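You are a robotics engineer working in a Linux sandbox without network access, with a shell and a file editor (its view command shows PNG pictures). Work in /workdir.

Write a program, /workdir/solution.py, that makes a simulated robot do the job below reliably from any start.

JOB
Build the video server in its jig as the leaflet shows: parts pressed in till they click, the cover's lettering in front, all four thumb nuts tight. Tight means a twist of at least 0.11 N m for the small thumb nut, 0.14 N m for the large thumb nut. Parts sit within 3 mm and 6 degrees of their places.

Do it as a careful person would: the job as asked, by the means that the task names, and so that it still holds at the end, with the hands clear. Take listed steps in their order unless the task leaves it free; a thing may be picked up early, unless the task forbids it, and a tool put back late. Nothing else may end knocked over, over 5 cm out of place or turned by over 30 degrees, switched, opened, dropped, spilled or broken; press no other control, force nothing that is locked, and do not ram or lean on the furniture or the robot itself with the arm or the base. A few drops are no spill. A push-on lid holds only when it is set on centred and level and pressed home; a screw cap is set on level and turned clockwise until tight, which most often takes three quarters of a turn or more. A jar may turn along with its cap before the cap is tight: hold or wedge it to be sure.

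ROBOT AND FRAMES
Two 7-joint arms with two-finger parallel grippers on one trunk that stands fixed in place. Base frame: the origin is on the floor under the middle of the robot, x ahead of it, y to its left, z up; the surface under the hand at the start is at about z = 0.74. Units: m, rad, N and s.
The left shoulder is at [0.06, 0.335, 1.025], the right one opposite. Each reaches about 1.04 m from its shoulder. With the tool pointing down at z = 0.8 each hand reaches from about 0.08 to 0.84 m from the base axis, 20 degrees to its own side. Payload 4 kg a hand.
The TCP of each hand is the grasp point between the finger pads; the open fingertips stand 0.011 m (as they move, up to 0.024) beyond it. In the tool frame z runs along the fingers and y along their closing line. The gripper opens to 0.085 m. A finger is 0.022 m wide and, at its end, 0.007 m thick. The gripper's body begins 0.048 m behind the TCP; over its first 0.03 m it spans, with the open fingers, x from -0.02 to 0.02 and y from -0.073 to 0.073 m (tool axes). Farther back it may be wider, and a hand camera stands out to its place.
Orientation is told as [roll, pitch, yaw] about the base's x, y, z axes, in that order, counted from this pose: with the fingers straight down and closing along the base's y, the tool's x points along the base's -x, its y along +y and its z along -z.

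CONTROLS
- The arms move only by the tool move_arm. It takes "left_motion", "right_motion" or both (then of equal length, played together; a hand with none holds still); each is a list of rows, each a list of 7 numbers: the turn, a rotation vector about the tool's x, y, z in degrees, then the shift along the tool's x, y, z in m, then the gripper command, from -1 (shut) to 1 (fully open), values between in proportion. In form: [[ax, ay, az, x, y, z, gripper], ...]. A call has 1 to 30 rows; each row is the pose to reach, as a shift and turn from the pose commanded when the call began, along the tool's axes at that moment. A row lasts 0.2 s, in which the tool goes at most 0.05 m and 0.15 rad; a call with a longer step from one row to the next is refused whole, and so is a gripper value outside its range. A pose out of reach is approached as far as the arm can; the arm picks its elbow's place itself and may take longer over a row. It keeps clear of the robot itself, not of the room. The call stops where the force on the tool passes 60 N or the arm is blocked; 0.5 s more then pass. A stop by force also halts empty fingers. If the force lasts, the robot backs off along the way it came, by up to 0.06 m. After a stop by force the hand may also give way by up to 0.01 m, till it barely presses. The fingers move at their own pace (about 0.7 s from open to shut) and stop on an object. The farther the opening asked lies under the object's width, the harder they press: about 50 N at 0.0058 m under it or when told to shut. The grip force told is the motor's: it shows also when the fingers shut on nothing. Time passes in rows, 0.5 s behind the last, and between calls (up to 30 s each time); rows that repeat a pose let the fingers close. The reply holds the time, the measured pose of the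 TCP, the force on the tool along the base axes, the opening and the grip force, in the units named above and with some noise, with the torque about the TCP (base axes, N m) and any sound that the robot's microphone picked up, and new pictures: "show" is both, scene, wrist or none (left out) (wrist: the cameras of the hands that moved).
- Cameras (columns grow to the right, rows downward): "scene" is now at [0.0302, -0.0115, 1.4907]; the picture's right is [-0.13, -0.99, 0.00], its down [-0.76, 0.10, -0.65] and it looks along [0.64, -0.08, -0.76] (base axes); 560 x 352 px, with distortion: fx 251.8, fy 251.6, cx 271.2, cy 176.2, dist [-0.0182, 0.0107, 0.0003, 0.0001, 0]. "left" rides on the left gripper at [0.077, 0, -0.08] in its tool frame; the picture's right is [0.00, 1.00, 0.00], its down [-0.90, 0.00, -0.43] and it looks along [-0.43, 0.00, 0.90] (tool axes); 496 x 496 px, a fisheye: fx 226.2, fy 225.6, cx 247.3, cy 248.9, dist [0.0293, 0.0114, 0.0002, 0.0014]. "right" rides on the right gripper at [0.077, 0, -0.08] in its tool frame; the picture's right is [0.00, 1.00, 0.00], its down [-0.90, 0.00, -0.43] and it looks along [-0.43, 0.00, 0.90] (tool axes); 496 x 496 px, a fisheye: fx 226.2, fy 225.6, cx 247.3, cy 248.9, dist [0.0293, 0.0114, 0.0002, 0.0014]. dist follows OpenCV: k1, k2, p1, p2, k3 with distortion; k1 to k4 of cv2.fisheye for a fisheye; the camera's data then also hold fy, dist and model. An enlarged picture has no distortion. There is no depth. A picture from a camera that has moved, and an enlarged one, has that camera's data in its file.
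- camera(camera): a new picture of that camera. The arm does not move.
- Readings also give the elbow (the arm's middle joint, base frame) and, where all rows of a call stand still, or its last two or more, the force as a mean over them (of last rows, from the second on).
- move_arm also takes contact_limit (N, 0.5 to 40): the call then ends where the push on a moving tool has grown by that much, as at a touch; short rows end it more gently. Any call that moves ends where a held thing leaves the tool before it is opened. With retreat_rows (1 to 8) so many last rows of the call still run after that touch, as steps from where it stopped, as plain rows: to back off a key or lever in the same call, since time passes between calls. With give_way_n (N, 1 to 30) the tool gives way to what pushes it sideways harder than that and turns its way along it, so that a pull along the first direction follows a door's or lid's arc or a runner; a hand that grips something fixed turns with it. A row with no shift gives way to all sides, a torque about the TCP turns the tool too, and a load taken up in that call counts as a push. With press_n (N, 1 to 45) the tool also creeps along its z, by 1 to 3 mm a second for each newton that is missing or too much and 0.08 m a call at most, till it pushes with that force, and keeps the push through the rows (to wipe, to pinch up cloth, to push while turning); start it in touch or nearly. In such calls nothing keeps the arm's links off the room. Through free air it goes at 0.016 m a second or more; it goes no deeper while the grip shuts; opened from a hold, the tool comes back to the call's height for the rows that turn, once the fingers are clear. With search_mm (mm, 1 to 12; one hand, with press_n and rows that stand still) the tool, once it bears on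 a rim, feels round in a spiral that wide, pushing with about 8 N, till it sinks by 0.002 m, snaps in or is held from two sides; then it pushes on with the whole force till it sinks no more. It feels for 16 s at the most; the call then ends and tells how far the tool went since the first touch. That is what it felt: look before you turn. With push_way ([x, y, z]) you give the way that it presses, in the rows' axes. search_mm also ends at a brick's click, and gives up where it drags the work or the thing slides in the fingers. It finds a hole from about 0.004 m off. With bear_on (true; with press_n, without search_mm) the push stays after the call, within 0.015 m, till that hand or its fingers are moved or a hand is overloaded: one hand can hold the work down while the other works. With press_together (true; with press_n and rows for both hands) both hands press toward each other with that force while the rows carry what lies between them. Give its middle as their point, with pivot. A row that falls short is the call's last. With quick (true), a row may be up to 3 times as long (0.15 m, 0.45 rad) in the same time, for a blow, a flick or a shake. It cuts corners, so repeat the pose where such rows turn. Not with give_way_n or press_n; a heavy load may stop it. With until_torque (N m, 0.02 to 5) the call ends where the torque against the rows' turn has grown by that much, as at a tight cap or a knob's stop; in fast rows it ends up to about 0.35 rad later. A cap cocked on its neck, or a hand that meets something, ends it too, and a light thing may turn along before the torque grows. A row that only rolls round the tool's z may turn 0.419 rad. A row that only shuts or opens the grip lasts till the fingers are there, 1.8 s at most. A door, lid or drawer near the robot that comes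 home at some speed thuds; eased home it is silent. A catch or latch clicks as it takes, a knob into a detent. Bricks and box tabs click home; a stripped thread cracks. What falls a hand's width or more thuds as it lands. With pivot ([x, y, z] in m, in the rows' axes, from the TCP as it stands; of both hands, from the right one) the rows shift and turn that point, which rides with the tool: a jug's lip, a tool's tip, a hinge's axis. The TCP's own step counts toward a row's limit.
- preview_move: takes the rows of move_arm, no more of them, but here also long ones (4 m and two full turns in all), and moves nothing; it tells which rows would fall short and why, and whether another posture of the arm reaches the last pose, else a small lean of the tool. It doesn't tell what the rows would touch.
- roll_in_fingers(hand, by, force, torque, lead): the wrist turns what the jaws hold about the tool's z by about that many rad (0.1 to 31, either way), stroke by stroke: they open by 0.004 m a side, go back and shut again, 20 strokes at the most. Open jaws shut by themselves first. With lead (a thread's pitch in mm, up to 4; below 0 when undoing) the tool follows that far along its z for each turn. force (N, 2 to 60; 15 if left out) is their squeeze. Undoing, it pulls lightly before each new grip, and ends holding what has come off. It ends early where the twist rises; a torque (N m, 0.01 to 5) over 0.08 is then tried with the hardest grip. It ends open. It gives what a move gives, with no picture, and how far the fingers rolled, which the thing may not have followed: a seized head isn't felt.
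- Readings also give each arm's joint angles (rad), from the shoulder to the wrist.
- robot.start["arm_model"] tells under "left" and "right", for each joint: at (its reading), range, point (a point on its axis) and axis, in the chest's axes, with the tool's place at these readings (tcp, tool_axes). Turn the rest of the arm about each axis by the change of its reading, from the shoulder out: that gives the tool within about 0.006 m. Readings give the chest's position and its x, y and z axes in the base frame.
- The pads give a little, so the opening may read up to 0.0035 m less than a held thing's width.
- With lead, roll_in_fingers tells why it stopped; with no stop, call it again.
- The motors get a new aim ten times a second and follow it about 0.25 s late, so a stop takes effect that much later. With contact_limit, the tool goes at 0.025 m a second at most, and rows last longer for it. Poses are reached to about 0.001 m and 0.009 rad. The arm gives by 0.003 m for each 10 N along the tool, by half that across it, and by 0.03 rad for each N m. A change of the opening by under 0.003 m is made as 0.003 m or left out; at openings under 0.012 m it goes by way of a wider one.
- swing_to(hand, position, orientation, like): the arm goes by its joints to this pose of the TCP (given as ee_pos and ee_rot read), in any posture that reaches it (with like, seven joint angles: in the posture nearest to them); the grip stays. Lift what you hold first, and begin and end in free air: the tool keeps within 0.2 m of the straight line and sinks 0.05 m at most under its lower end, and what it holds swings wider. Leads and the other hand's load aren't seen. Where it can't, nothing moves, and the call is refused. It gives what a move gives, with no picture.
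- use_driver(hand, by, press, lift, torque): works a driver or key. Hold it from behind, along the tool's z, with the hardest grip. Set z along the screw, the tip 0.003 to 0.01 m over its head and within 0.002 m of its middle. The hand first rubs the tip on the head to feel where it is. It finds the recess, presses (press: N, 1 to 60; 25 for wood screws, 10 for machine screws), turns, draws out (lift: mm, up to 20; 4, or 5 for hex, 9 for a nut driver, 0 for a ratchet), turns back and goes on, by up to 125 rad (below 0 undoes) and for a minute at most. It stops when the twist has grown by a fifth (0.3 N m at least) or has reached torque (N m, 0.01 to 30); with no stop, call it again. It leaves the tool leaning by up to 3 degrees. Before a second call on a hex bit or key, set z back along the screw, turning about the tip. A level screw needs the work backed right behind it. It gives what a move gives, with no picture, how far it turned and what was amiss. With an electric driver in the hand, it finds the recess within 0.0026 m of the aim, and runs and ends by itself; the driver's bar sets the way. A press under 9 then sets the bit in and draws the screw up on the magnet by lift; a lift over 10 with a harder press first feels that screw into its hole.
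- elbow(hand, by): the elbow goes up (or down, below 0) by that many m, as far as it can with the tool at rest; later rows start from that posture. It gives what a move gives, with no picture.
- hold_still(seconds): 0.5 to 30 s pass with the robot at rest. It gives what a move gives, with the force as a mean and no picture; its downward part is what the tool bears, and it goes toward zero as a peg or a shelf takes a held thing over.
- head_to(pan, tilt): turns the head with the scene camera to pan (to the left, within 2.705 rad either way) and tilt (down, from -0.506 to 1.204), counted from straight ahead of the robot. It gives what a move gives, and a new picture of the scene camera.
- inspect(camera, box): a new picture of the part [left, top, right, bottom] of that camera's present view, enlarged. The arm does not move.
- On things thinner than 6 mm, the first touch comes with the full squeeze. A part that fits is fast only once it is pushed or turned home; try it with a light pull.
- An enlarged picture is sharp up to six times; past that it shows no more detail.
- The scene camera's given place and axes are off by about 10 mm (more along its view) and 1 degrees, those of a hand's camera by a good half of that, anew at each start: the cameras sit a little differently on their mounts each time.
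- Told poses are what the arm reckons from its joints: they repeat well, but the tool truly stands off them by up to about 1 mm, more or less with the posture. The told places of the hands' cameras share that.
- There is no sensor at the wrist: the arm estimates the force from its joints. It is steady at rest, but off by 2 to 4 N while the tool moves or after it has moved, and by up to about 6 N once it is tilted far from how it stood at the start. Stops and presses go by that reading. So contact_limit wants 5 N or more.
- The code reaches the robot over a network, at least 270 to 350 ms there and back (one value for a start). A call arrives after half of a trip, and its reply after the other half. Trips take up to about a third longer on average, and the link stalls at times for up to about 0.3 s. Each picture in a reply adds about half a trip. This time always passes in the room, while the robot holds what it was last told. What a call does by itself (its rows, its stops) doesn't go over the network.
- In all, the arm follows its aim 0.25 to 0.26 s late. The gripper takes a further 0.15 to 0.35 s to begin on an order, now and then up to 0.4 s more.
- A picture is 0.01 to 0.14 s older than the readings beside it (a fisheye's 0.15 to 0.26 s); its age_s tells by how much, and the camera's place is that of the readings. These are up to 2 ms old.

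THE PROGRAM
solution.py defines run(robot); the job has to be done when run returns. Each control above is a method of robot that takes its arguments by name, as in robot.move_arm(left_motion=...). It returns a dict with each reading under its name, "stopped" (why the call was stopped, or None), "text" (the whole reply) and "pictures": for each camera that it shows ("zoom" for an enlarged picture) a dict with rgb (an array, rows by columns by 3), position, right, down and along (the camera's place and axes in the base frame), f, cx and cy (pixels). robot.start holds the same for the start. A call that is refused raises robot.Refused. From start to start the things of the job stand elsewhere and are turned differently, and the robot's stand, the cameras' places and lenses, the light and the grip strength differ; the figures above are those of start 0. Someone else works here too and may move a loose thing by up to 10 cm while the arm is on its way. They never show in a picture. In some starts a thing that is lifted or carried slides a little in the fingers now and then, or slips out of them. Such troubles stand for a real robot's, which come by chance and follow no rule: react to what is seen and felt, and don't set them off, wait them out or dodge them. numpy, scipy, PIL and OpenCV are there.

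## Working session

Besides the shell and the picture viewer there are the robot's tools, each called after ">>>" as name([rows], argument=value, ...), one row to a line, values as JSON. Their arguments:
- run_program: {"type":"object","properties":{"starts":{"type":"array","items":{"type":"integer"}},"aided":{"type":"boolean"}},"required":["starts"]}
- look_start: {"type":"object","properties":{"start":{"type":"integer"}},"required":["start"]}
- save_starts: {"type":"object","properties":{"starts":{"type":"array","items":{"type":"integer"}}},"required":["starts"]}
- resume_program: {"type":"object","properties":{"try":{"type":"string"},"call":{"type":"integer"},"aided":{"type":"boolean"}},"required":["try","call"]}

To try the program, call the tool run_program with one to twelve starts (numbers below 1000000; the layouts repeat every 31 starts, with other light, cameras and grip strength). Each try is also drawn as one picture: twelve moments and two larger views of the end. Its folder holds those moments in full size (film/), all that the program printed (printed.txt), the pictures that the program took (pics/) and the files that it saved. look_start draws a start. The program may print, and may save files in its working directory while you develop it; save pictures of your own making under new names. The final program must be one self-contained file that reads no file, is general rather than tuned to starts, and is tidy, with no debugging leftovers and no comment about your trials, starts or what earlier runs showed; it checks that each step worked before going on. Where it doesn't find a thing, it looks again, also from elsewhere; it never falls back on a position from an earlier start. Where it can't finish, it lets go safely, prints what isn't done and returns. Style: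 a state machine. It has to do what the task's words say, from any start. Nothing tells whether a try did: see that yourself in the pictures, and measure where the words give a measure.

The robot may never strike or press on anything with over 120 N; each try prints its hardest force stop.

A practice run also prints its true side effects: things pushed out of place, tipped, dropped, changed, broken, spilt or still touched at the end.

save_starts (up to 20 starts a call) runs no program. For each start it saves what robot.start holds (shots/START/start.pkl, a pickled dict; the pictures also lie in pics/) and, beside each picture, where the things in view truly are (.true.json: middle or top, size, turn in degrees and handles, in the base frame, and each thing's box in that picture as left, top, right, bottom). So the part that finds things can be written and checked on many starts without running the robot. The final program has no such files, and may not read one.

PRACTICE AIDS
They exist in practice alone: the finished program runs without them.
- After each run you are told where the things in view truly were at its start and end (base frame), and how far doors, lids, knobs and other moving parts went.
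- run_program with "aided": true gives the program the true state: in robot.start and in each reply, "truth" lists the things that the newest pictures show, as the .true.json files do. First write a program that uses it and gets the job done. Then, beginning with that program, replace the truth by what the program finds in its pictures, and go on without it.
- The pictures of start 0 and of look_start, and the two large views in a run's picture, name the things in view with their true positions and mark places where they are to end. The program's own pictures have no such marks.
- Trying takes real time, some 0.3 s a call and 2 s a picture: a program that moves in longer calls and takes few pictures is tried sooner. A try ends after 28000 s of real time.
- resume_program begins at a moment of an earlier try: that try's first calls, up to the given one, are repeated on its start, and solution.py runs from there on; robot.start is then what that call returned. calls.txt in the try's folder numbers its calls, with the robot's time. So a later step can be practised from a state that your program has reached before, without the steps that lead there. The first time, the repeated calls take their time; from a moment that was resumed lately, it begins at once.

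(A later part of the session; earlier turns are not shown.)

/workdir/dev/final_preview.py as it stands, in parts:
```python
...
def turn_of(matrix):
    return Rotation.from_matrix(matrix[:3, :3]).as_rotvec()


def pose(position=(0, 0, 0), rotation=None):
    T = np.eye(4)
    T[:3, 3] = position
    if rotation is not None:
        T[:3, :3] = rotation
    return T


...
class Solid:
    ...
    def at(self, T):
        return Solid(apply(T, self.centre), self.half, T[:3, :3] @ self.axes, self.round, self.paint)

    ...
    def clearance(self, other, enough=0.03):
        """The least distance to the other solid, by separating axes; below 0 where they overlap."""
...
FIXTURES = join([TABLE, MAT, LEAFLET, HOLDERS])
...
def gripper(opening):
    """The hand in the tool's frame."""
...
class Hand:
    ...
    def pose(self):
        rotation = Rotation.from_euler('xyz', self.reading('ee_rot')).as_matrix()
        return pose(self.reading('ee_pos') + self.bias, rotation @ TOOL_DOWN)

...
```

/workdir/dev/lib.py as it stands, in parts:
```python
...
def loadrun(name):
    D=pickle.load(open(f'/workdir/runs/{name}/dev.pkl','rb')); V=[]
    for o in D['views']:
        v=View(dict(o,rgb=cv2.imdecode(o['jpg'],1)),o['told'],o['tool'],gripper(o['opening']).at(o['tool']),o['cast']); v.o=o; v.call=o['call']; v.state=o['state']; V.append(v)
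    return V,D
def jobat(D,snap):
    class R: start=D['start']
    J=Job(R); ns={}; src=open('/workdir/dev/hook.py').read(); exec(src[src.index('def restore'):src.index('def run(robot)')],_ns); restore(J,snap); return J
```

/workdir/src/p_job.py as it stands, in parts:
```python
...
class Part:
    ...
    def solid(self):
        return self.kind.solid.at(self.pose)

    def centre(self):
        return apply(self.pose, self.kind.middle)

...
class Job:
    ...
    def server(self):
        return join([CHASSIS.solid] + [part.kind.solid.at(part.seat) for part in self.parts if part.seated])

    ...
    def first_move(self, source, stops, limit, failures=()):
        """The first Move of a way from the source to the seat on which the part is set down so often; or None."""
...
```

>>> run_program(starts=[64,63,65,66,67,69,71,72,73,74,77,81], aided=true)

```text
start 64: the program ran to its end; ended at 2496 s after 880 calls; force stops 0; side effects: none; picture: runs/041_start64/film.png
truly, at the start (base frame, m): main board middle [0.73, -0.04, 0.766], turned -90.0 degrees; server cover middle [0.74, 0.165, 0.804], turned -90.0 degrees; small thumb nut middle [0.582, 0.101, 0.753], turned -93.0 degrees; small thumb nut middle [0.58, 0.13, 0.753], turned -90.0 degrees; heat sink middle [0.715, -0.16, 0.76], turned -90.0 degrees; memory module middle [0.635, 0.11, 0.763], turned -90.0 degrees; network card middle [0.573, 0.171, 0.753], turned -67.0 degrees; power block middle [0.633, 0.231, 0.758], turned -145.0 degrees; cooling fan middle [0.613, -0.413, 0.753], turned 2.0 degrees; disk cage middle [0.73, -0.25, 0.763], turned -90.0 degrees; small disk middle [0.735, -0.33, 0.783], turned -90.0 degrees; small disk middle [0.735, -0.39, 0.783], turned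 -90.0 degrees; large thumb nut middle [0.614, -0.227, 0.754], turned -26.0 degrees; large thumb nut middle [0.619, -0.271, 0.754], turned -175.0 degrees; server chassis middle [0.58, -0.07, 0.797], turned -90.0 degrees; server kit board middle [0.655, -0.07, 0.749], turned -90.0 degrees
truly, at the end (base frame, m): main board middle [0.58, -0.036, 0.766], turned -90.0 degrees; server cover middle [0.58, -0.071, 0.808], turned -90.0 degrees; small thumb nut middle [0.612, -0.076, 0.765], turned -173.0 degrees; small thumb nut middle [0.549, 0.0, 0.765], turned -149.0 degrees; heat sink middle [0.576, -0.036, 0.774], turned -91.0 degrees; memory module middle [0.538, -0.05, 0.775], turned -91.0 degrees; power block middle [0.588, 0.005, 0.773], turned 89.0 degrees; large thumb nut middle [0.58, -0.17, 0.843], turned -47.0 degrees; large thumb nut middle [0.581, 0.03, 0.843], turned 169.0 degrees
Trouble: the hand did not get through: stopped in row 7 (right hand): the held thing left the tool; the commanded pose is now the measured one
Trouble: the fingers missed the main board
Trouble: the hand did not get through: stopped in row 17 (left hand): the held thing left the tool; the commanded pose is now the measured one
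Trouble: the hand did not get through: stopped in row 13 (right hand): the held thing left the tool; the commanded pose is now the measured one
The server is built.
seated 14 calls 880 pics 182 cpu 543

start 63: the program ran to its end; ended at 1704 s after 626 calls; force stops 0; side effects: none; picture: runs/041_start63/film.png
truly, at the start (base frame, m): main board middle [0.73, -0.04, 0.766], turned -90.0 degrees; server cover middle [0.74, 0.165, 0.804], turned -90.0 degrees; small thumb nut middle [0.58, 0.08, 0.753], turned -90.0 degrees; small thumb nut middle [0.58, 0.13, 0.753], turned -90.0 degrees; heat sink middle [0.749, -0.166, 0.76], turned 157.0 degrees; memory module middle [0.635, 0.11, 0.763], turned -90.0 degrees; network card middle [0.693, 0.315, 0.749], turned 90.0 degrees; power block middle [0.584, 0.293, 0.758], turned 108.0 degrees; cooling fan middle [0.807, -0.438, 0.753], turned 86.0 degrees; disk cage middle [0.73, -0.25, 0.763], turned -90.0 degrees; small disk middle [0.735, -0.33, 0.783], turned -90.0 degrees; small disk middle [0.735, -0.39, 0.783], turned -90.0 degrees; large thumb nut middle [0.6, -0.225, 0.754], turned -90.0 degrees; large thumb nut middle [0.6, -0.275, 0.754], turned -90.0 degrees; server chassis middle [0.58, -0.07, 0.797], turned -90.0 degrees; server kit board middle [0.655, -0.07, 0.749], turned -90.0 degrees
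truly, at the end (base frame, m): main board middle [0.58, -0.036, 0.766], turned -90.0 degrees; server cover middle [0.58, -0.071, 0.808], turned -90.0 degrees; small thumb nut middle [0.548, 0.0, 0.765], turned -104.0 degrees; small thumb nut middle [0.612, -0.076, 0.765], turned -110.0 degrees; heat sink middle [0.576, -0.036, 0.774], turned 89.0 degrees; memory module middle [0.538, -0.05, 0.775], turned -91.0 degrees; disk cage middle [0.58, -0.132, 0.767], turned -90.0 degrees; small disk middle [0.58, -0.117, 0.791], turned -90.0 degrees; large thumb nut middle [0.58, -0.17, 0.843], turned -115.0 degrees; large thumb nut middle [0.58, 0.03, 0.843], turned -102.0 degrees
The server is built.
seated 14 calls 626 pics 109 cpu 214

start 65: the program ran to its end; ended at 1905 s after 703 calls; force stops 0; side effects: none; picture: runs/041_start65/film.png
truly, at the start (base frame, m): main board middle [0.73, -0.04, 0.766], turned -90.0 degrees; server cover middle [0.74, 0.165, 0.804], turned -90.0 degrees; small thumb nut middle [0.58, 0.08, 0.753], turned -90.0 degrees; small thumb nut middle [0.583, 0.144, 0.753], turned 138.0 degrees; heat sink middle [0.746, -0.146, 0.76], turned 115.0 degrees; memory module middle [0.635, 0.11, 0.763], turned -90.0 degrees; network card middle [0.577, 0.192, 0.753], turned 75.0 degrees; power block middle [0.649, 0.315, 0.754], turned 90.0 degrees; cooling fan middle [0.595, -0.422, 0.753], turned 153.0 degrees; disk cage middle [0.711, -0.238, 0.763], turned -67.0 degrees; small disk middle [0.735, -0.33, 0.783], turned -90.0 degrees; small disk middle [0.735, -0.39, 0.783], turned -90.0 degrees; large thumb nut middle [0.612, -0.204, 0.754], turned -93.0 degrees; large thumb nut middle [0.6, -0.275, 0.754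], turned -90.0 degrees; server chassis middle [0.58, -0.07, 0.797], turned -90.0 degrees; server kit board middle [0.655, -0.07, 0.749], turned -90.0 degrees
truly, at the end (base frame, m): main board middle [0.579, -0.035, 0.766], turned -90.0 degrees; server cover middle [0.58, -0.07, 0.808], turned -90.0 degrees; small thumb nut middle [0.548, 0.001, 0.765], turned -102.0 degrees; small thumb nut middle [0.612, -0.076, 0.765], turned 112.0 degrees; heat sink middle [0.575, -0.035, 0.774], turned 90.0 degrees; memory module middle [0.537, -0.049, 0.775], turned -90.0 degrees; disk cage middle [0.58, -0.132, 0.767], turned -90.0 degrees; small disk middle [0.58, -0.117, 0.791], turned -90.0 degrees; small disk middle [0.58, -0.147, 0.791], turned -90.0 degrees; large thumb nut middle [0.58, -0.17, 0.843], turned -109.0 degrees; large thumb nut middle [0.58, 0.03, 0.843], turned -116.0 degrees
Trouble: the memory module did not come up
Trouble: the heat sink has moved
Trouble: the heat sink is not where it was
The server is built.
seated 14 calls 703 pics 129 cpu 264

start 66: the program ran to its end; ended at 2235 s after 810 calls; force stops 0; side effects: none; picture: runs/041_start66/film.png
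truly, at the start (base frame, m): main board middle [0.73, -0.09, 0.766], turned -90.0 degrees; server cover middle [0.74, 0.115, 0.804], turned -90.0 degrees; small thumb nut middle [0.597, 0.027, 0.753], turned -109.0 degrees; small thumb nut middle [0.58, 0.08, 0.753], turned -90.0 degrees; heat sink middle [0.699, -0.211, 0.76], turned 119.0 degrees; memory module middle [0.635, 0.06, 0.763], turned -90.0 degrees; network card middle [0.582, 0.124, 0.753], turned -146.0 degrees; power block middle [0.573, 0.229, 0.758], turned 56.0 degrees; cooling fan middle [0.63, -0.427, 0.753], turned -153.0 degrees; disk cage middle [0.73, -0.3, 0.763], turned -90.0 degrees; small disk middle [0.735, -0.38, 0.783], turned -90.0 degrees; small disk middle [0.735, -0.44, 0.783], turned -90.0 degrees; large thumb nut middle [0.6, -0.275, 0.754], turned -90.0 degrees; large thumb nut middle [0.6, -0.325, 0.754], turned -90.0 degrees; server chassis middle [0.58, -0.12, 0.797], turned -90.0 degrees; server kit board middle [0.655, -0.12, 0.749], turned -90.0 degrees
truly, at the end (base frame, m): main board middle [0.579, -0.086, 0.766], turned -90.0 degrees; server cover middle [0.58, -0.121, 0.808], turned -90.0 degrees; small thumb nut middle [0.612, -0.127, 0.765], turned -133.0 degrees; small thumb nut middle [0.548, -0.05, 0.765], turned -135.0 degrees; heat sink middle [0.575, -0.086, 0.774], turned 90.0 degrees; memory module middle [0.537, -0.1, 0.775], turned -90.0 degrees; network card middle [0.571, -0.129, 0.78], turned -90.0 degrees; power block middle [0.587, -0.045, 0.773], turned 90.0 degrees; cooling fan middle [0.575, -0.086, 0.787], turned 180.0 degrees; disk cage middle [0.58, -0.182, 0.767], turned -90.0 degrees; small disk middle [0.58, -0.167, 0.791], turned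 -90.0 degrees; small disk middle [0.58, -0.197, 0.791], turned -90.0 degrees; large thumb nut middle [0.58, -0.02, 0.843], turned -117.0 degrees; large thumb nut middle [0.58, -0.22, 0.843], turned -118.0 degrees; server chassis middle [0.58, -0.12, 0.797], turned -90.0 degrees; teal t-shirt middle [0.671, 0.564, 0.786], its own corners (two of the hem, then the upper outer ends) [[0.714, 0.662, 0.742], [0.695, 0.63, 0.741], [0.631, 0.66, 0.771], [0.646, 0.66, 0.744]], the middle of its top edge [0.65, 0.505, 0.819], 12% lying open
Trouble: the hand did not get through: stopped in row 5 (right hand): the held thing left the tool; the commanded pose is now the measured one
Trouble: the hand did not get through: stopped in row 1 (right hand): the held thing left the tool; the commanded pose is now the measured one
Trouble: the hand did not get through: stopped in row 6 (right hand): the held thing left the tool; the commanded pose is now the measured one
The server is built.
seated 14 calls 810 pics 158 cpu 427

start 67: the program ran to its end; ended at 1702 s after 619 calls; force stops 0; side effects: none; picture: runs/041_start67/film.png
truly, at the start (base frame, m): main board middle [0.734, -0.027, 0.766], turned 13.0 degrees; server cover middle [0.74, 0.165, 0.804], turned -90.0 degrees; small thumb nut middle [0.58, 0.08, 0.753], turned -90.0 degrees; small thumb nut middle [0.562, 0.143, 0.753], turned -124.0 degrees; heat sink middle [0.715, -0.16, 0.76], turned -90.0 degrees; memory module middle [0.635, 0.11, 0.763], turned -90.0 degrees; network card middle [0.579, 0.201, 0.753], turned 144.0 degrees; power block middle [0.608, 0.284, 0.758], turned -30.0 degrees; cooling fan middle [0.607, -0.417, 0.753], turned 96.0 degrees; disk cage middle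 [0.716, -0.253, 0.763], turned 172.0 degrees; small disk middle [0.735, -0.33, 0.783], turned -90.0 degrees; small disk middle [0.735, -0.39, 0.783], turned -90.0 degrees; large thumb nut middle [0.6, -0.225, 0.754], turned -90.0 degrees; large thumb nut middle [0.6, -0.275, 0.754], turned -90.0 degrees; server chassis middle [0.58, -0.07, 0.797], turned -90.0 degrees; server kit board middle [0.655, -0.07, 0.749], turned -90.0 degrees
truly, at the end (base frame, m): main board middle [0.58, -0.036, 0.766], turned -90.0 degrees; server cover middle [0.58, -0.071, 0.808], turned -90.0 degrees; small thumb nut middle [0.548, 0.0, 0.765], turned -105.0 degrees; small thumb nut middle [0.612, -0.076, 0.765], turned -149.0 degrees; heat sink middle [0.576, -0.036, 0.774], turned 90.0 degrees; memory module middle [0.538, -0.05, 0.775], turned -90.0 degrees; disk cage middle [0.58, -0.132, 0.767], turned 90.0 degrees; small disk middle [0.58, -0.117, 0.791], turned -90.0 degrees; large thumb nut middle [0.58, 0.03, 0.843], turned -119.0 degrees; large thumb nut middle [0.58, -0.17, 0.843], turned -101.0 degrees
The server is built.
seated 14 calls 619 pics 107 cpu 198

start 69: the program ran to its end; ended at 1672 s after 627 calls; force stops 0; side effects: none; picture: runs/041_start69/film.png
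truly, at the start (base frame, m): main board middle [0.73, -0.04, 0.766], turned -90.0 degrees; server cover middle [0.74, 0.165, 0.804], turned -90.0 degrees; small thumb nut middle [0.593, 0.065, 0.753], turned 70.0 degrees; small thumb nut middle [0.58, 0.13, 0.753], turned -90.0 degrees; heat sink middle [0.704, -0.147, 0.76], turned 103.0 degrees; memory module middle [0.635, 0.11, 0.763], turned -90.0 degrees; network card middle [0.573, 0.192, 0.753], turned 62.0 degrees; power block middle [0.654, 0.232, 0.758], turned -172.0 degrees; cooling fan middle [0.602, -0.376, 0.753], turned -109.0 degrees; disk cage middle [0.73, -0.25, 0.763], turned -90.0 degrees; small disk middle [0.735, -0.33, 0.783], turned -90.0 degrees; small disk middle [0.735, -0.39, 0.783], turned -90.0 degrees; large thumb nut middle [0.616, -0.226, 0.754], turned 167.0 degrees; large thumb nut middle [0.6, -0.275, 0.754], turned -90.0 degrees; server chassis middle [0.58, -0.07, 0.797], turned -90.0 degrees; server kit board middle [0.655, -0.07, 0.749], turned -90.0 degrees
truly, at the end (base frame, m): main board middle [0.58, -0.036, 0.766], turned -90.0 degrees; server cover middle [0.58, -0.07, 0.808], turned -90.0 degrees; small thumb nut middle [0.612, -0.076, 0.765], turned -7.0 degrees; small thumb nut middle [0.549, 0.0, 0.765], turned -105.0 degrees; heat sink middle [0.576, -0.035, 0.774], turned 90.0 degrees; memory module middle [0.538, -0.049, 0.775], turned -90.0 degrees; power block middle [0.588, 0.005, 0.773], turned 90.0 degrees; large thumb nut middle [0.58, -0.17, 0.843], turned 152.0 degrees; large thumb nut middle [0.581, 0.03, 0.843], turned -100.0 degrees
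Trouble: the power block has moved
The server is built.
seated 14 calls 627 pics 111 cpu 230

start 71: the program ran to its end; ended at 2099 s after 768 calls; force stops 0; side effects: none; picture: runs/041_start71/film.png
truly, at the start (base frame, m): main board middle [0.73, -0.04, 0.766], turned -90.0 degrees; server cover middle [0.74, 0.165, 0.804], turned -90.0 degrees; small thumb nut middle [0.58, 0.08, 0.753], turned -90.0 degrees; small thumb nut middle [0.6, 0.145, 0.753], turned 59.0 degrees; heat sink middle [0.742, -0.137, 0.76], turned 99.0 degrees; memory module middle [0.635, 0.11, 0.763], turned -90.0 degrees; network card middle [0.619, 0.227, 0.753], turned 39.0 degrees; power block middle [0.565, 0.193, 0.758], turned -54.0 degrees; cooling fan middle [0.644, -0.446, 0.752], turned -25.0 degrees; disk cage middle [0.73, -0.25, 0.763], turned -90.0 degrees; small disk middle [0.735, -0.33, 0.783], turned -90.0 degrees; small disk middle [0.735, -0.39, 0.783], turned -90.0 degrees; large thumb nut middle [0.612, -0.222, 0.754], turned 24.0 degrees; large thumb nut middle [0.6, -0.275, 0.754], turned -90.0 degrees; server chassis middle [0.58, -0.07, 0.797], turned -90.0 degrees; server kit board middle [0.655, -0.07, 0.749], turned -90.0 degrees
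truly, at the end (base frame, m): main board middle [0.579, -0.035, 0.766], turned -90.0 degrees; server cover middle [0.58, -0.07, 0.808], turned -90.0 degrees; small thumb nut middle [0.548, 0.0, 0.765], turned -124.0 degrees; small thumb nut middle [0.611, -0.076, 0.765], turned 32.0 degrees; heat sink middle [0.575, -0.035, 0.774], turned 90.0 degrees; memory module middle [0.537, -0.049, 0.775], turned 90.0 degrees; disk cage middle [0.579, -0.132, 0.767], turned -90.0 degrees; small disk middle [0.579, -0.117, 0.791], turned -90.0 degrees; large thumb nut middle [0.579, -0.17, 0.843], turned -11.0 degrees; large thumb nut middle [0.58, 0.03, 0.843], turned -115.0 degrees
Trouble: the fingers met something on their way to the memory module
The server is built.
seated 14 calls 768 pics 142 cpu 431

start 72: the program ran to its end; ended at 1793 s after 651 calls; force stops 0; side effects: none; picture: runs/041_start72/film.png
truly, at the start (base frame, m): main board middle [0.751, -0.028, 0.766], turned 99.0 degrees; server cover middle [0.74, 0.165, 0.804], turned -90.0 degrees; small thumb nut middle [0.562, 0.08, 0.753], turned -148.0 degrees; small thumb nut middle [0.58, 0.13, 0.753], turned -90.0 degrees; heat sink middle [0.715, -0.16, 0.76], turned -90.0 degrees; memory module middle [0.635, 0.11, 0.763], turned -90.0 degrees; network card middle [0.581, 0.229, 0.753], turned 39.0 degrees; power block middle [0.627, 0.25, 0.761], turned -90.0 degrees; cooling fan middle [0.813, -0.448, 0.751], turned 106.0 degrees; disk cage middle [0.73, -0.25, 0.763], turned -90.0 degrees; small disk middle [0.735, -0.33, 0.783], turned -90.0 degrees; small disk middle [0.735, -0.39, 0.783], turned -90.0 degrees; large thumb nut middle [0.6, -0.225, 0.754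], turned -90.0 degrees; large thumb nut middle [0.587, -0.264, 0.754], turned -152.0 degrees; server chassis middle [0.58, -0.07, 0.797], turned -90.0 degrees; server kit board middle [0.655, -0.07, 0.749], turned -90.0 degrees
truly, at the end (base frame, m): main board middle [0.579, -0.036, 0.766], turned -90.0 degrees; server cover middle [0.58, -0.071, 0.808], turned -90.0 degrees; small thumb nut middle [0.548, 0.0, 0.765], turned -146.0 degrees; small thumb nut middle [0.612, -0.076, 0.765], turned -118.0 degrees; heat sink middle [0.575, -0.036, 0.774], turned -90.0 degrees; memory module middle [0.537, -0.05, 0.775], turned -90.0 degrees; disk cage middle [0.58, -0.132, 0.767], turned -91.0 degrees; small disk middle [0.58, -0.117, 0.791], turned -91.0 degrees; large thumb nut middle [0.58, 0.03, 0.843], turned -111.0 degrees; large thumb nut middle [0.58, -0.17, 0.843], turned 171.0 degrees
Trouble: the hand did not get through: stopped in row 12 (left hand): the held thing left the tool; the commanded pose is now the measured one
The server is built.
seated 14 calls 651 pics 121 cpu 267

start 73: the program ran to its end; ended at 1598 s after 597 calls; force stops 0; side effects: none; picture: runs/041_start73/film.png
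truly, at the start (base frame, m): main board middle [0.73, -0.04, 0.766], turned -90.0 degrees; server cover middle [0.74, 0.165, 0.804], turned -90.0 degrees; small thumb nut middle [0.58, 0.08, 0.753], turned -90.0 degrees; small thumb nut middle [0.58, 0.13, 0.753], turned -90.0 degrees; heat sink middle [0.746, -0.155, 0.76], turned 109.0 degrees; memory module middle [0.635, 0.11, 0.763], turned -90.0 degrees; network card middle [0.576, 0.201, 0.753], turned 171.0 degrees; power block middle [0.597, 0.283, 0.758], turned 52.0 degrees; cooling fan middle [0.792, -0.437, 0.753], turned 92.0 degrees; disk cage middle [0.73, -0.25, 0.763], turned -90.0 degrees; small disk middle [0.735, -0.33, 0.783], turned -90.0 degrees; small disk middle [0.735, -0.39, 0.783], turned -90.0 degrees; large thumb nut middle [0.605, -0.241, 0.754], turned 108.0 degrees; large thumb nut middle [0.6, -0.275, 0.754], turned -90.0 degrees; server chassis middle [0.58, -0.07, 0.797], turned -90.0 degrees; server kit board middle [0.655, -0.07, 0.749], turned -90.0 degrees
truly, at the end (base frame, m): main board middle [0.58, -0.036, 0.766], turned -90.0 degrees; server cover middle [0.58, -0.071, 0.808], turned -90.0 degrees; small thumb nut middle [0.548, 0.0, 0.765], turned -121.0 degrees; small thumb nut middle [0.612, -0.076, 0.765], turned -116.0 degrees; heat sink middle [0.576, -0.036, 0.774], turned 90.0 degrees; memory module middle [0.537, -0.05, 0.775], turned -90.0 degrees; disk cage middle [0.58, -0.132, 0.767], turned -90.0 degrees; small disk middle [0.58, -0.117, 0.791], turned -90.0 degrees; large thumb nut middle [0.58, 0.03, 0.843], turned 93.0 degrees; large thumb nut middle [0.58, -0.17, 0.843], turned -105.0 degrees
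The server is built.
seated 14 calls 597 pics 103 cpu 196

start 74: the program ran to its end; ended at 2012 s after 739 calls; force stops 0; side effects: none; picture: runs/041_start74/film.png
truly, at the start (base frame, m): main board middle [0.719, -0.076, 0.765], turned 179.0 degrees; server cover middle [0.74, 0.165, 0.804], turned -90.0 degrees; small thumb nut middle [0.58, 0.08, 0.753], turned -90.0 degrees; small thumb nut middle [0.58, 0.13, 0.753], turned -90.0 degrees; heat sink middle [0.738, -0.187, 0.76], turned -169.0 degrees; memory module middle [0.635, 0.11, 0.763], turned -90.0 degrees; network card middle [0.565, 0.274, 0.753], turned 149.0 degrees; power block middle [0.713, 0.315, 0.754], turned 90.0 degrees; cooling fan middle [0.646, -0.385, 0.753], turned -110.0 degrees; disk cage middle [0.73, -0.25, 0.763], turned -90.0 degrees; small disk middle [0.735, -0.33, 0.783], turned -90.0 degrees; small disk middle [0.735, -0.39, 0.783], turned -90.0 degrees; large thumb nut middle [0.6, -0.225, 0.754], turned -90.0 degrees; large thumb nut middle [0.608, -0.286, 0.754], turned -43.0 degrees; server chassis middle [0.58, -0.07, 0.797], turned -90.0 degrees; server kit board middle [0.655, -0.07, 0.749], turned -90.0 degrees
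truly, at the end (base frame, m): main board middle [0.58, -0.036, 0.766], turned -90.0 degrees; server cover middle [0.581, -0.071, 0.808], turned -90.0 degrees; small thumb nut middle [0.549, 0.0, 0.765], turned -116.0 degrees; small thumb nut middle [0.612, -0.076, 0.765], turned -133.0 degrees; heat sink middle [0.576, -0.036, 0.774], turned -90.0 degrees; memory module middle [0.538, -0.049, 0.775], turned -90.0 degrees; disk cage middle [0.58, -0.132, 0.767], turned -90.0 degrees; small disk middle [0.58, -0.117, 0.791], turned -90.0 degrees; large thumb nut middle [0.581, 0.03, 0.843], turned -100.0 degrees; large thumb nut middle [0.58, -0.17, 0.843], turned -73.0 degrees
Trouble: the small disk did not come up
Trouble: the hand did not get through: stopped in row 3 (right hand): the held thing left the tool; the commanded pose is now the measured one
Trouble: the large thumb nut does not seem to be in its place
The server is built.
seated 14 calls 739 pics 141 cpu 280

start 77: the program ran to its end; ended at 2084 s after 781 calls; force stops 0; side effects: none; picture: runs/041_start77/film.png
truly, at the start (base frame, m): main board middle [0.73, -0.04, 0.766], turned -90.0 degrees; server cover middle [0.74, 0.165, 0.804], turned -90.0 degrees; small thumb nut middle [0.58, 0.08, 0.753], turned -90.0 degrees; small thumb nut middle [0.58, 0.13, 0.753], turned -90.0 degrees; heat sink middle [0.707, -0.182, 0.76], turned 144.0 degrees; memory module middle [0.635, 0.11, 0.763], turned -90.0 degrees; network card middle [0.553, 0.302, 0.749], turned 89.0 degrees; power block middle [0.64, 0.229, 0.758], turned 29.0 degrees; cooling fan middle [0.633, -0.408, 0.753], turned 113.0 degrees; disk cage middle [0.73, -0.25, 0.763], turned -90.0 degrees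; small disk middle [0.735, -0.33, 0.783], turned -90.0 degrees; small disk middle [0.735, -0.39, 0.783], turned -90.0 degrees; large thumb nut middle [0.6, -0.225, 0.754], turned -90.0 degrees; large thumb nut middle [0.6, -0.275, 0.754], turned -90.0 degrees; server chassis middle [0.58, -0.07, 0.797], turned -90.0 degrees; server kit board middle [0.655, -0.07, 0.749], turned -90.0 degrees
truly, at the end (base frame, m): main board middle [0.579, -0.036, 0.766], turned -90.0 degrees; server cover middle [0.58, -0.071, 0.808], turned -90.0 degrees; small thumb nut middle [0.612, -0.076, 0.765], turned -133.0 degrees; small thumb nut middle [0.548, 0.0, 0.765], turned -119.0 degrees; memory module middle [0.537, -0.05, 0.775], turned -90.0 degrees; power block middle [0.588, 0.005, 0.773], turned 90.0 degrees; large thumb nut middle [0.58, 0.03, 0.843], turned -128.0 degrees; large thumb nut middle [0.58, -0.17, 0.843], turned -103.0 degrees
Trouble: the hand did not get through: stopped in row 7 (right hand): the held thing left the tool; the commanded pose is now the measured one
Trouble: the hand did not get through: stopped in row 5 (left hand): the held thing left the tool; the commanded pose is now the measured one
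Trouble: the hand did not get through: stopped in row 9 (left hand): the held thing left the tool; the commanded pose is now the measured one
The server is built.
seated 14 calls 781 pics 151 cpu 427

start 81: the program ran to its end; ended at 1620 s after 598 calls; force stops 0; side effects: none; picture: runs/041_start81/film.png
truly, at the start (base frame, m): main board middle [0.73, -0.04, 0.766], turned -90.0 degrees; server cover middle [0.74, 0.165, 0.804], turned -90.0 degrees; small thumb nut middle [0.58, 0.08, 0.753], turned -90.0 degrees; small thumb nut middle [0.58, 0.13, 0.753], turned -90.0 degrees; heat sink middle [0.78, -0.139, 0.76], turned -103.0 degrees; memory module middle [0.635, 0.11, 0.763], turned -90.0 degrees; network card middle [0.587, 0.285, 0.753], turned 76.0 degrees; power block middle [0.627, 0.25, 0.761], turned -90.0 degrees; cooling fan middle [0.568, -0.351, 0.753], turned -31.0 degrees; disk cage middle [0.73, -0.25, 0.763], turned -90.0 degrees; small disk middle [0.735, -0.33, 0.783], turned -90.0 degrees; small disk middle [0.735, -0.39, 0.783], turned -90.0 degrees; large thumb nut middle [0.617, -0.226, 0.754], turned -152.0 degrees; large thumb nut middle [0.6, -0.275, 0.754], turned -90.0 degrees; server chassis middle [0.58, -0.07, 0.797], turned -90.0 degrees; server kit board middle [0.655, -0.07, 0.749], turned -90.0 degrees
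truly, at the end (base frame, m): main board middle [0.579, -0.035, 0.766], turned -90.0 degrees; server cover middle [0.579, -0.07, 0.808], turned -90.0 degrees; small thumb nut middle [0.548, 0.0, 0.765], turned -116.0 degrees; small thumb nut middle [0.612, -0.076, 0.765], turned -115.0 degrees; heat sink middle [0.575, -0.035, 0.774], turned -90.0 degrees; memory module middle [0.537, -0.049, 0.775], turned -90.0 degrees; cooling fan middle [0.575, -0.035, 0.787], turned 0.0 degrees; disk cage middle [0.58, -0.132, 0.767], turned -90.0 degrees; small disk middle [0.58, -0.117, 0.791], turned -90.0 degrees; small disk middle [0.58, -0.147, 0.791], turned -90.0 degrees; large thumb nut middle [0.58, -0.17, 0.843], turned -179.0 degrees; large thumb nut middle [0.58, 0.03, 0.843], turned -100.0 degrees
The server is built.
seated 14 calls 598 pics 104 cpu 203
```

```bash
cd /workdir; for s in 64 65 71 74; do echo "--- $s"; grep -v '# cost\|== \|# turned\|# closing\|rolled\|roll_in' runs/041_start$s/log.txt | grep -E -B3 -A2 "TROUBLE (the fingers|the memory|the small disk|the large)" | sed 's/tool \[.*w /w /' | cut -c1-160; done
```

```text
--- 64
[157 480s] # plan main board right w 46.0  [-0. 35. 10.] tilts [9, 15]
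[160 491s] # pregrasp main board 0.78 [-0.03  0.21  0.04 -0.06  0.02 -0.01] err [ 0.26  0.47 -0.14] tilt 24/24
[162 497s] # gripped main board 0.0 0.046 37.5
[162 497s] !! TROUBLE the fingers missed the main board
[163 498s]     off right 1 [ 0.7  -1.7  -1.3   0.06 -0.06  0.22] F [1.4  0.72 2.32] w 0.054 0.0
[167 505s] # server 0.68 [ 0.14  0.01 -0.    0.   -0.    0.03]
--- 65
[337 966s] # pregrasp memory module 0.71 [ 0.38 -0.39 -0.07 -0.04 -0.35 -0.03] err [-0.02 -0.12 -0.62] tilt 0/0
[339 971s] # gripped memory module 0.0033 0.003 38.8
[340 973s]     move_arm {'contact_limit': 18} stopped in row 4 (left hand): the held thing left the tool 
[340 973s] !! TROUBLE the memory module did not come up
[346 985s] # server 0.65 [ 0.4   0.44  0.    0.   -0.    0.13]
[353 999s] # recognise memory module 0.63/0.56 0.46/0.50 0.27/0.50 err [-0.18 -0.93 -1.3 ] tilt 0/0
--- 71
[323 871s] # plan memory module left w 3.0  [-42.   21.   11.6] tilts [4, 4]
[326 886s] # pregrasp memory module 0.72 [-0.18 -0.74  0.01  0.02 -0.24 -0.1 ] err [-0.43  0.59 -0.55] tilt 1/0
[327 888s]     move_arm {'contact_limit': 8} stopped in row 4 (left hand): CONTACT 
[327 888s] !! TROUBLE the fingers met something on their way to the memory module
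[333 899s] # server 0.69 [ 0.38 -0.08  0.    0.   -0.    0.31]
[358 938s] # recognise server cover 0.80/0.75 0.42/0.33 0.26/0.26 err [-0.14  1.88 -1.62] tilt 0/0
--- 74
[503 1337s] # pregrasp small disk 0.81 [ 0.35 -0.01  0.04  0.02 -0.36 -0.  ] err [0.88 0.64 0.32] tilt 0/0
[505 1341s] # gripped small disk 0.0151 0.015 40.8
[506 1342s]     move_arm {'contact_limit': 18} stopped in row 4 (right hand): the held thing left the tool 
[506 1342s] !! TROUBLE the small disk did not come up
[511 1350s] # server 0.67 [ 0.02  0.68  0.    0.    0.   -0.03]
[517 1358s] # recognise small disk 1.01/0.81 0.26/0.30 0.23/0.32 err [-0.07  0.57 -0.19] tilt 0/0
--
[693 1840s]     move_arm {'press_n': 12, 'push_way': [-0.19, 0.06, 0.98], 'search_mm': 2.5}  {'the right tool went since the first touch': [-0.0034, 0.0, -0.004
[693 1840s] # searched large thumb nut [-2.93 -0.02 -1.21  0.37 -1.06 -0.45] F [0.58 2.49 9.38] w 0.0184
[698 1846s] # check large thumb nut 0.79 [-0.58  0.43  2.12 -0.55  0.4  -0.  ] err [ 1.87 -0.09  2.02] tilt 1/0
[698 1846s] !! TROUBLE the large thumb nut does not seem to be in its place
[701 1850s] # server 0.67 [-1.44  0.51 -0.    0.   -0.   -0.07]
[707 1860s] # recognise large thumb nut 1.07/0.84 1.07/0.84 1.02/0.84 err [ 0.56 -0.22  0.05] tilt 0/0
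```

```bash
cd /workdir && for s in 64 63 65 66 67 69 71 72 73 74 77 81; do echo -n "$s: "; grep -h "heard" runs/041_start$s/log.txt | grep -o "'heard': '[^']*'" | sort | uniq -c | tr -s ' \n' ' '; grep -c "short" runs/041_start$s/log.txt; done; for s in 64 66 72 74 77; do echo "--- $s"; grep -E "# plan|held thing left" runs/041_start$s/log.txt | grep -B1 "move_arm.*held thing" | grep "# plan" | awk '{print $1,$5,$6,$7}' | tr '\n' ';'; echo; done
```

```text
64:  8 'heard': 'snap' 1
63:  8 'heard': 'snap' 0
65:  8 'heard': 'snap' 0
66:  8 'heard': 'snap' 0
67:  8 'heard': 'snap' 0
69:  8 'heard': 'snap' 0
71:  8 'heard': 'snap' 4
72:  8 'heard': 'snap' 2
73:  8 'heard': 'snap' 0
74:  8 'heard': 'snap' 0
77:  8 'heard': 'snap' 0
81:  8 'heard': 'snap' 0
--- 64
[99 main board right;[358 network card left;[601 small disk right;
--- 66
[93 main board right;[436 cooling fan right;[668 large thumb nut;
--- 72
[259 network card left;
--- 74
[500 small disk right;[523 small disk right;
--- 77
[85 main board right;[313 network card left;[387 network card left;
```

```bash
cd /workdir && grep -h "short" runs/041_start{64,71,72}/log.txt | cut -c1-200; W=170 N=32 dev/lr 041_start71 358 470 'plan|TROUBLE|memory|short|down' | sed 's/# recognise/R/'; echo; W=200 N=14 dev/lr 041_start64 150 200 'plan|TROUBLE|board|short|down' | sed 's/# recognise/R/'
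```

```text
[207 590s]     short left [-0.23 -0.    5.33  0.1  -0.16  0.12] [0.67, 1.155, 0.126, 0.717, -0.119, 1.271, 2.035] margin 1.0
[235 684s]     move_arm {}  {'left hand out of reach, approached as far as the arm can': 'row 16 (row 16: joint 6, 7 at its end (1 is at the shoulder); short by 0.002 m and 0.07 rad)'}
[235 684s]     short left [ -1.92   0.79   5.89  -2.17 -22.82  -8.85] [0.3, 1.337, 1.077, 1.237, -1.468, 2.049, -3.058] margin 0.03
[236 685s]     move_arm {}  {'left hand out of reach, approached as far as the arm can': 'row 1 (row 1: joint 6, 7 at its end (1 is at the shoulder); short by 0.019 m and 0.0 rad)'}
[236 685s]     short left [  -2.7     0.6  -206.6    -0.01   -0.33    0.16] [0.307, 1.3, 1.082, 1.26, -1.445, 2.059, -3.056] margin 1.0
[134 368s]     short left [ 0.27 -0.33  5.39 -0.1   0.18  0.09] [0.857, 1.222, 0.792, 0.735, -0.752, 1.382, -0.873] margin 1.0
[136 372s]     short left [-0.2   1.3  -5.   -0.04 -0.16  0.06] [0.855, 1.197, 0.794, 0.723, -0.737, 1.412, -0.881] margin 1.0
[370 994s] R memory module 0.83/0.62 0.83/0.62 0.82/0.62 err [-0.56  1.38 -0.38] tilt 0/0
[370 994s] # plan memory module left tool [-2.38  0.   33.07] z [ 0.13  0.   -0.99] y [0. 1. 0.] w 68.0 aside [-30.   200.    -0.06] tilts [8, 8]
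[374 1016s] # pregrasp memory module 0.72 [-0.49 -0.39 -0.24  0.05 -0.1  -0.16] err [-1.08  0.98 -0.63] tilt 0/0
[376 1021s] # gripped memory module 0.068 0.068 43.6
[380 1026s] # in hand memory module 0.77 [-0.26 -0.16  0.19  0.15 -0.02 -0.04] err [-0.7   0.51 -0.59] tilt 0/0
[382 1030s] # down memory module [-0.48 -0.05 -0.03 -0.04  0.37  0.26] F [-1.  -0.8  0.7] w 0.068
[390 1043s] R memory module 0.98/0.70 0.98/0.70 0.92/0.69 err [-0.77  1.23 -0.24] tilt 90/90
[390 1043s] # plan memory module left tool [17.4   0.   19.66] z [-0.97  0.   -0.26] y [ 0. -1. -0.] w 68.0 aside [-37.6  187.07   1.51] tilts [15, 15]
[393 1079s] # pregrasp memory module 0.64 [ 0.38  0.15 -0.01 -0.02  0.01 -0.66] err [-0.39  1.21 -0.25] tilt 90/90
[395 1084s] # gripped memory module 0.068 0.068 43.7
[399 1089s] # in hand memory module 0.62 [ 0.74  0.01  0.04 -0.12  0.91  0.17] err [-0.84  1.33 -0.73] tilt 91/90
[401 1094s] # down memory module [-0.12 -0.52 -0.68 -0.07  0.12  0.14] F [1.  0.8 0.6] w 0.068
[409 1108s] R memory module 1.03/0.76 1.03/0.76 0.84/0.64 err [-1.11  0.42 -0.71] tilt 89/90
[409 1108s] # plan memory module left tool [18.43  0.   22.12] z [-0.71  0.   -0.71] y [ 0. -1. -0.] w 68.0 aside [-30.   200.    -0.06] tilts [44, 45]
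[412 1129s] # pregrasp memory module 0.61 [-0.17  0.11 -0.03  0.14 -0.01 -0.41] err [-1.19  0.48 -0.7 ] tilt 89/90
[414 1134s] # gripped memory module 0.068 0.068 43.9
[418 1140s] # in hand memory module 0.69 [-0.12 -0.18 -0.05  0.21 -0.12 -0.23] err [-0.    1.86 -1.18] tilt 0/1
[420 1145s] # down memory module [-0.07 -0.25 -0.12 -0.06 -0.19  0.06] F [-0.5 -0.1  0.4] w 0.068
[428 1160s] R memory module 1.02/0.75 0.84/0.66 0.33/0.21 err [-0.62  1.07 -0.66] tilt 89/90
[428 1160s] # plan memory module left tool [18.26  0.   16.29] z [-0.71  0.   -0.71] y [ 0. -1. -0.] w 68.0 aside [-30.   200.    -0.06] tilts [44, 45]
[431 1181s] # pregrasp memory module 0.6 [-0.07 -0.22 -0.03  0.09 -0.02 -0.46] err [-0.59  0.79 -0.66] tilt 89/90
[433 1186s] # gripped memory module 0.068 0.068 43.0
[437 1192s] # in hand memory module 0.73 [-0.13 -0.13 -0.    0.14 -0.17 -0.16] err [-0.23  1.49 -0.2 ] tilt 0/1
[439 1196s] # down memory module [ 0.27 -0.7   2.18 -0.19 -0.05 -0.09] F [-1.   0.5 -2.7] w 0.068
[447 1212s] R memory module 1.03/0.76 0.85/0.67 0.28/0.24 err [ 0.2   1.93 -0.36] tilt 89/90
[447 1212s] # plan memory module left tool [17.93  0.   22.43] z [-0.92  0.   -0.38] y [0. 1. 0.] w 68.0 aside [-30.   300.    -0.06] tilts [22, 68]
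[450 1246s] # pregrasp memory module 0.7 [-0.26 -0.18  0.1   0.36 -0.14 -0.05] err [-0.07  1.76 -0.35] tilt 90/90
[452 1251s] # gripped memory module 0.068 0.068 43.5
[456 1258s] # in hand memory module 0.75 [-0.25  0.05  0.01 -0.07 -0.18 -0.14] err [-0.03  0.98 -1.27] tilt 0/0
[458 1262s] # down memory module [-0.36  0.14 -0.96 -0.33 -0.14  0.05] F [0.8 2.9 1.8] w 0.068
[466 1276s] R memory module 0.99/0.69 0.99/0.69 0.94/0.70 err [-1.35  0.72  0.04] tilt 90/90
[466 1276s] # plan memory module left tool [17.93  0.   22.43] z [-0.92  0.   -0.38] y [0. 1. 0.] w 68.0 aside [-30.   300.    -0.06] tilts [22, 68]

[157 480s] R main board 1.16/0.77 0.35/0.22 0.05/0.19 err [ 0.29  0.26 -0.18] tilt 24/24
[157 480s] # plan main board right tool [-19.04   0.    26.48] z [ 0.26  0.   -0.97] y [0. 1. 0.] w 46.0  [-0. 35. 10.] tilts [9, 15]
[160 491s] # pregrasp main board 0.78 [-0.03  0.21  0.04 -0.06  0.02 -0.01] err [ 0.26  0.47 -0.14] tilt 24/24
[162 497s] # gripped main board 0.0 0.046 37.5
[162 497s] !! TROUBLE the fingers missed the main board
[173 517s] R main board 1.13/0.79 1.13/0.79 1.13/0.79 err [ 0.71  0.47 -0.79] tilt 20/20
[173 517s] # plan main board right tool [-19.04   0.    26.48] z [ 0.26  0.   -0.97] y [ 0. -1.  0.] w 46.0  [ 0. 35. 10.] tilts [5, 15]
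[176 530s] # pregrasp main board 0.76 [-0.38  0.09  0.08 -0.01 -0.01 -0.03] err [ 0.33  0.56 -0.71] tilt 20/20
[178 535s] # gripped main board 0.0456 0.046 46.0
[182 540s] # in hand main board 0.72 [ 0.3   0.14  0.09 -0.09  0.02  0.24] err [ 0.53  0.96 -0.25] tilt 0/0
[184 546s] # down main board [ 0.77  0.17 -0.45 -0.12  0.07 -0.23] F [ 0.5 -0.3  0.1] w 0.0456
[188 550s] # check main board 0.74 [ 0.54 -0.21 -0.35 -0.09  0.1  -0.32] err [ 0.78  0.6  -0.4 ] tilt 0/0
[195 566s] # plan small thumb nut left tool [-0.  -0.  27.5] z [ 0.  0. -1.] y [-0.87  0.5   0.  ] w 15.0  [32.  -6.  16.6] tilts [0, 0]
```

```bash
cd /workdir && W=190 N=22 dev/lr 041_start71 467 520 'plan|TROUBLE|memory|short|down|pressed|search' | sed 's/# recognise/R/'; grep -A1 -B3 "plan memory" runs/041_start71/log.txt | grep cost | head -8 | tr '\n' ' '; echo; for s in 63 64 65 66 67 69; do grep -B1 "plan memory" runs/041_start$s/log.txt | grep cost | head -2 | tr '\n' ' '; done; echo; grep -l "plan memory.*w 68" runs/0[2-4]*/log.txt
```

```text
[470 1318s] # pregrasp memory module 0.72 [ 0.48  0.29 -0.08 -0.2  -0.18 -0.09] err [-0.84  1.01 -0.08] tilt 90/90
[472 1322s] # gripped memory module 0.068 0.068 43.8
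[477 1335s] # in hand memory module 0.76 [-0.6  -0.02  0.08 -0.02 -0.23 -0.06] err [-0.13  0.65 -0.85] tilt 0/1
[480 1340s] # down memory module [ 0.96  0.9  -0.36 -0.27  0.2  -0.07] F [1.1 1.4 1. ] w 0.068
[488 1353s] R memory module 0.96/0.72 0.96/0.72 0.06/0.18 err [-0.9   1.35 -0.71] tilt 0/0
[488 1353s] # plan memory module left tool [ 0.    0.   37.91] z [ 0. -0. -1.] y [-1. -0.  0.] w 3.0  [-42.   21.   11.6] tilts [0, 0]
[491 1362s] # pregrasp memory module 0.9 [ 0.35 -0.18 -0.07  0.04 -0.06  0.01] err [-0.57  1.16 -0.78] tilt 0/0
[493 1367s] # gripped memory module 0.0029 0.003 38.9
[497 1374s] # in hand memory module 0.68 [-0.08 -0.11 -0.01  0.04  0.05  0.06] err [-0.42  1.09 -0.97] tilt 0/0
[500 1380s] # down memory module [-0.32  0.05  5.42 -0.1  -0.14 -0.19] F [0.5 0.4 0.2] w 0.0029
[501 1387s]     move_arm {'press_n': 12, 'push_way': [-0.12, 0.15, 0.98], 'search_mm': 4.0} stopped in row 3 (left hand): it sank and bears again, or is held from two sides {'the left tool w
[501 1387s] # searched memory module [-1.92  0.55  4.72 -1.01 -2.72  0.  ] F [ 1.99 -0.39  7.27] w 0.0029
[503 1390s] # pressed 14 [-0.1  -0.1  -0.1   0.12 -0.23  0.11] F [-1.19  1.74 11.87] w 0.0029
[504 1392s] # pressed 24 [ 0.1   0.   -1.9   0.12 -0.34  0.11] F [-1.95  3.22 21.76] w 0.0029
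[505 1394s] # pressed 34 [ 0.   -0.2  -5.5  -0.11 -0.69  0.23] F [-1.43  3.87 30.36] w 0.0029
[506 1395s] # pressed 0 [ 0.   -0.2  -5.4  -0.06 -0.52  0.23] F [ 1.   0.1 -1.2] w 0.0029
[510 1399s] # check memory module 0.85 [-0.04  0.05 -0.72 -0.31 -0.66  0.12] err [-0.93  0.98 -1.6 ] tilt 1/1
[517 1414s] # plan heat sink right tool [-16.     0.    33.02] z [ 0.  0. -1.] y [ 0. -1.  0.] w 40.0  [-4.  35.  13.5] tilts [0, 0]
[323 871s] # cost 2.9928 [370 994s] # cost 6 [370 994s] # cost 6 [370 994s] # cost 2.2688 [370 994s] # cost 0.8398 [390 1043s] # cost 6 [390 1043s] # cost 7.1912 [390 1043s] # cost 7.9304 
[320 904s] # cost 2.9904 [442 1304s] # cost 3.0221 [334 951s] # cost 3.2238 [359 1014s] # cost 3.3822 [382 1101s] # cost 2.8859 [330 910s] # cost 3.1509 [339 922s] # cost 3.0758 
runs/022_start19/log.txt
runs/023_start0/log.txt
runs/030_start2/log.txt
runs/031_start1/log.txt
runs/031_start19/log.txt
runs/031_start4/log.txt
runs/037_start12/log.txt
runs/037_start15/log.txt
runs/037_start9/log.txt
runs/041_start71/log.txt
```

```bash
cd /workdir && export OMP_NUM_THREADS=1 OPENBLAS_NUM_THREADS=1 && cat > dev/t2.py <<'EOF'
exec(open('/workdir/dev/lib.py').read())
np.set_printoptions(precision=2)
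V,D=loadrun('041_start71')
def note(w,*a):
    if w=='cost': print('  cost',a[0])
for c in (323,370):
    J=jobat(D,D['states'][c,'plan']); p=J.part
    print(c,'kit',J.kit[:3,3]*1000,np.degrees(turn_of(J.kit)))
    for q in J.parts:
        if not q.seated: print('  ',q.kind.name,q.centre()*1000,np.degrees(turn_of(q.pose)))
    m=J.first_move(p.pose,0,12)
    if m:
        T=p.pose@m.pick; print(m.hand.name,m.width,m.pick[:3,3]*1000,T[:3,:3].round(2).tolist())
        jaws=(gripper(m.width)+gripper(m.width+0.008)).at(T)
        for n,s in [('fix',FIXTURES.at(J.kit)),('srv',J.server().at(J.kit))]+[(q.kind.name,q.solid()) for q in J.parts if not q.seated and q is not p]:
            c=jaws.clearance(s)
            if c<0.02: print('   ',n,round(c*1000,1))
EOF
python dev/t2.py; W=190 N=14 dev/lr 041_start71 358 370 'recognise' | sed 's/# recognise/R/'
```

```text
323 kit [578.35 -68.76 747.51] [ 0.06 -0.01  0.14]
   memory module [634.81 111.34 762.44] [ 0.09 -0.33  0.14]
   heat sink [ 741.34 -134.95  759.95] [0.08 0.05 9.  ]
   cooling fan [ 644.79 -445.02  744.89] [ 0.05 -0.07 63.9 ]
   disk cage [ 729.51 -247.94  762.26] [  -0.35    0.53 -179.59]
   small disk [ 735.28 -388.22  782.55] [0.   0.02 0.28]
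   small disk [ 734.66 -328.58  784.19] [   0.08   -0.12 -179.65]
   server cover [739.44 166.78 803.02] [-0.29  0.21  0.  ]
   large thumb nut [ 599.67 -273.37  753.36] [ 0.01 -0.03 -3.77]
   large thumb nut [ 611.68 -220.56  753.76] [ 0.   -0.04  3.9 ]
  cost 2.9928451043605153
left 0.003 [-1.69  0.   45.85] [[0.0, -1.0, 0.08], [-1.0, -0.0, 0.0], [-0.0, -0.08, -1.0]]
    fix 11.8
    server cover 2.5
370 kit [578.73 -68.84 747.51] [ 0.06 -0.01  0.45]
   memory module [634.44 111.38 762.62] [ 0.2  -0.26  0.12]
   heat sink [ 741.59 -135.01  759.94] [0.08 0.05 9.  ]
   cooling fan [ 644.2  -445.15  750.68] [12.21 -8.03 64.63]
   disk cage [ 729.77 -248.11  761.56] [  -0.05   -0.05 -179.71]
   small disk [ 735.01 -388.56  782.46] [ 0.02 -0.02  0.3 ]
   small disk [ 733.81 -328.11  784.32] [0.52 0.47 0.29]
   server cover [713.61 109.   802.93] [-0.36  0.22 -1.1 ]
   large thumb nut [ 599.39 -273.36  753.47] [-0.    0.07 -3.79]
   large thumb nut [ 611.82 -220.64  752.93] [ 0.04 -0.02  3.81]
  cost 8.884367544725855
left 0.068 [-2.38  0.   33.07] [[-0.99, -0.0, 0.13], [-0.0, 1.0, 0.0], [-0.13, 0.0, -0.99]]
    fix 6.3
    srv 18.9
    server cover 5.0
[358 938s] R server cover 0.80/0.75 0.42/0.33 0.26/0.26 err [-0.14  1.88 -1.62] tilt 0/0
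[364 954s] R server cover 1.06/0.71 1.06/0.71 0.81/0.43 err [-0.39  2.   -1.07] tilt 0/0
[364 954s] R disk cage 1.00/0.76 0.99/0.76 0.83/0.82 err [-0.23  1.89 -1.44] tilt 0/0
[364 954s] R small disk 0.89/0.68 0.89/0.68 0.75/0.85 err [-1.19  1.89  1.32] tilt 1/0
[364 954s] R small disk 1.10/0.84 1.09/0.84 0.37/0.35 err [ 0.01  1.44 -0.54] tilt 0/0
[364 954s] R cooling fan 0.95/0.75 0.84/0.74 0.84/0.74 err [ 0.2   0.85 -0.32] tilt 14/14
[364 954s] R heat sink 1.29/0.80 1.29/0.80 1.07/0.61 err [-0.41  1.99 -0.06] tilt 0/0
[364 954s] R large thumb nut 1.19/0.87 1.19/0.87 1.05/0.70 err [-0.18  1.36 -1.07] tilt 0/0
[364 954s] R large thumb nut 1.18/0.85 1.18/0.85 1.01/0.62 err [-0.61  1.64 -0.53] tilt 0/0
[370 994s] R memory module 0.83/0.62 0.83/0.62 0.82/0.62 err [-0.56  1.38 -0.38] tilt 0/0
```

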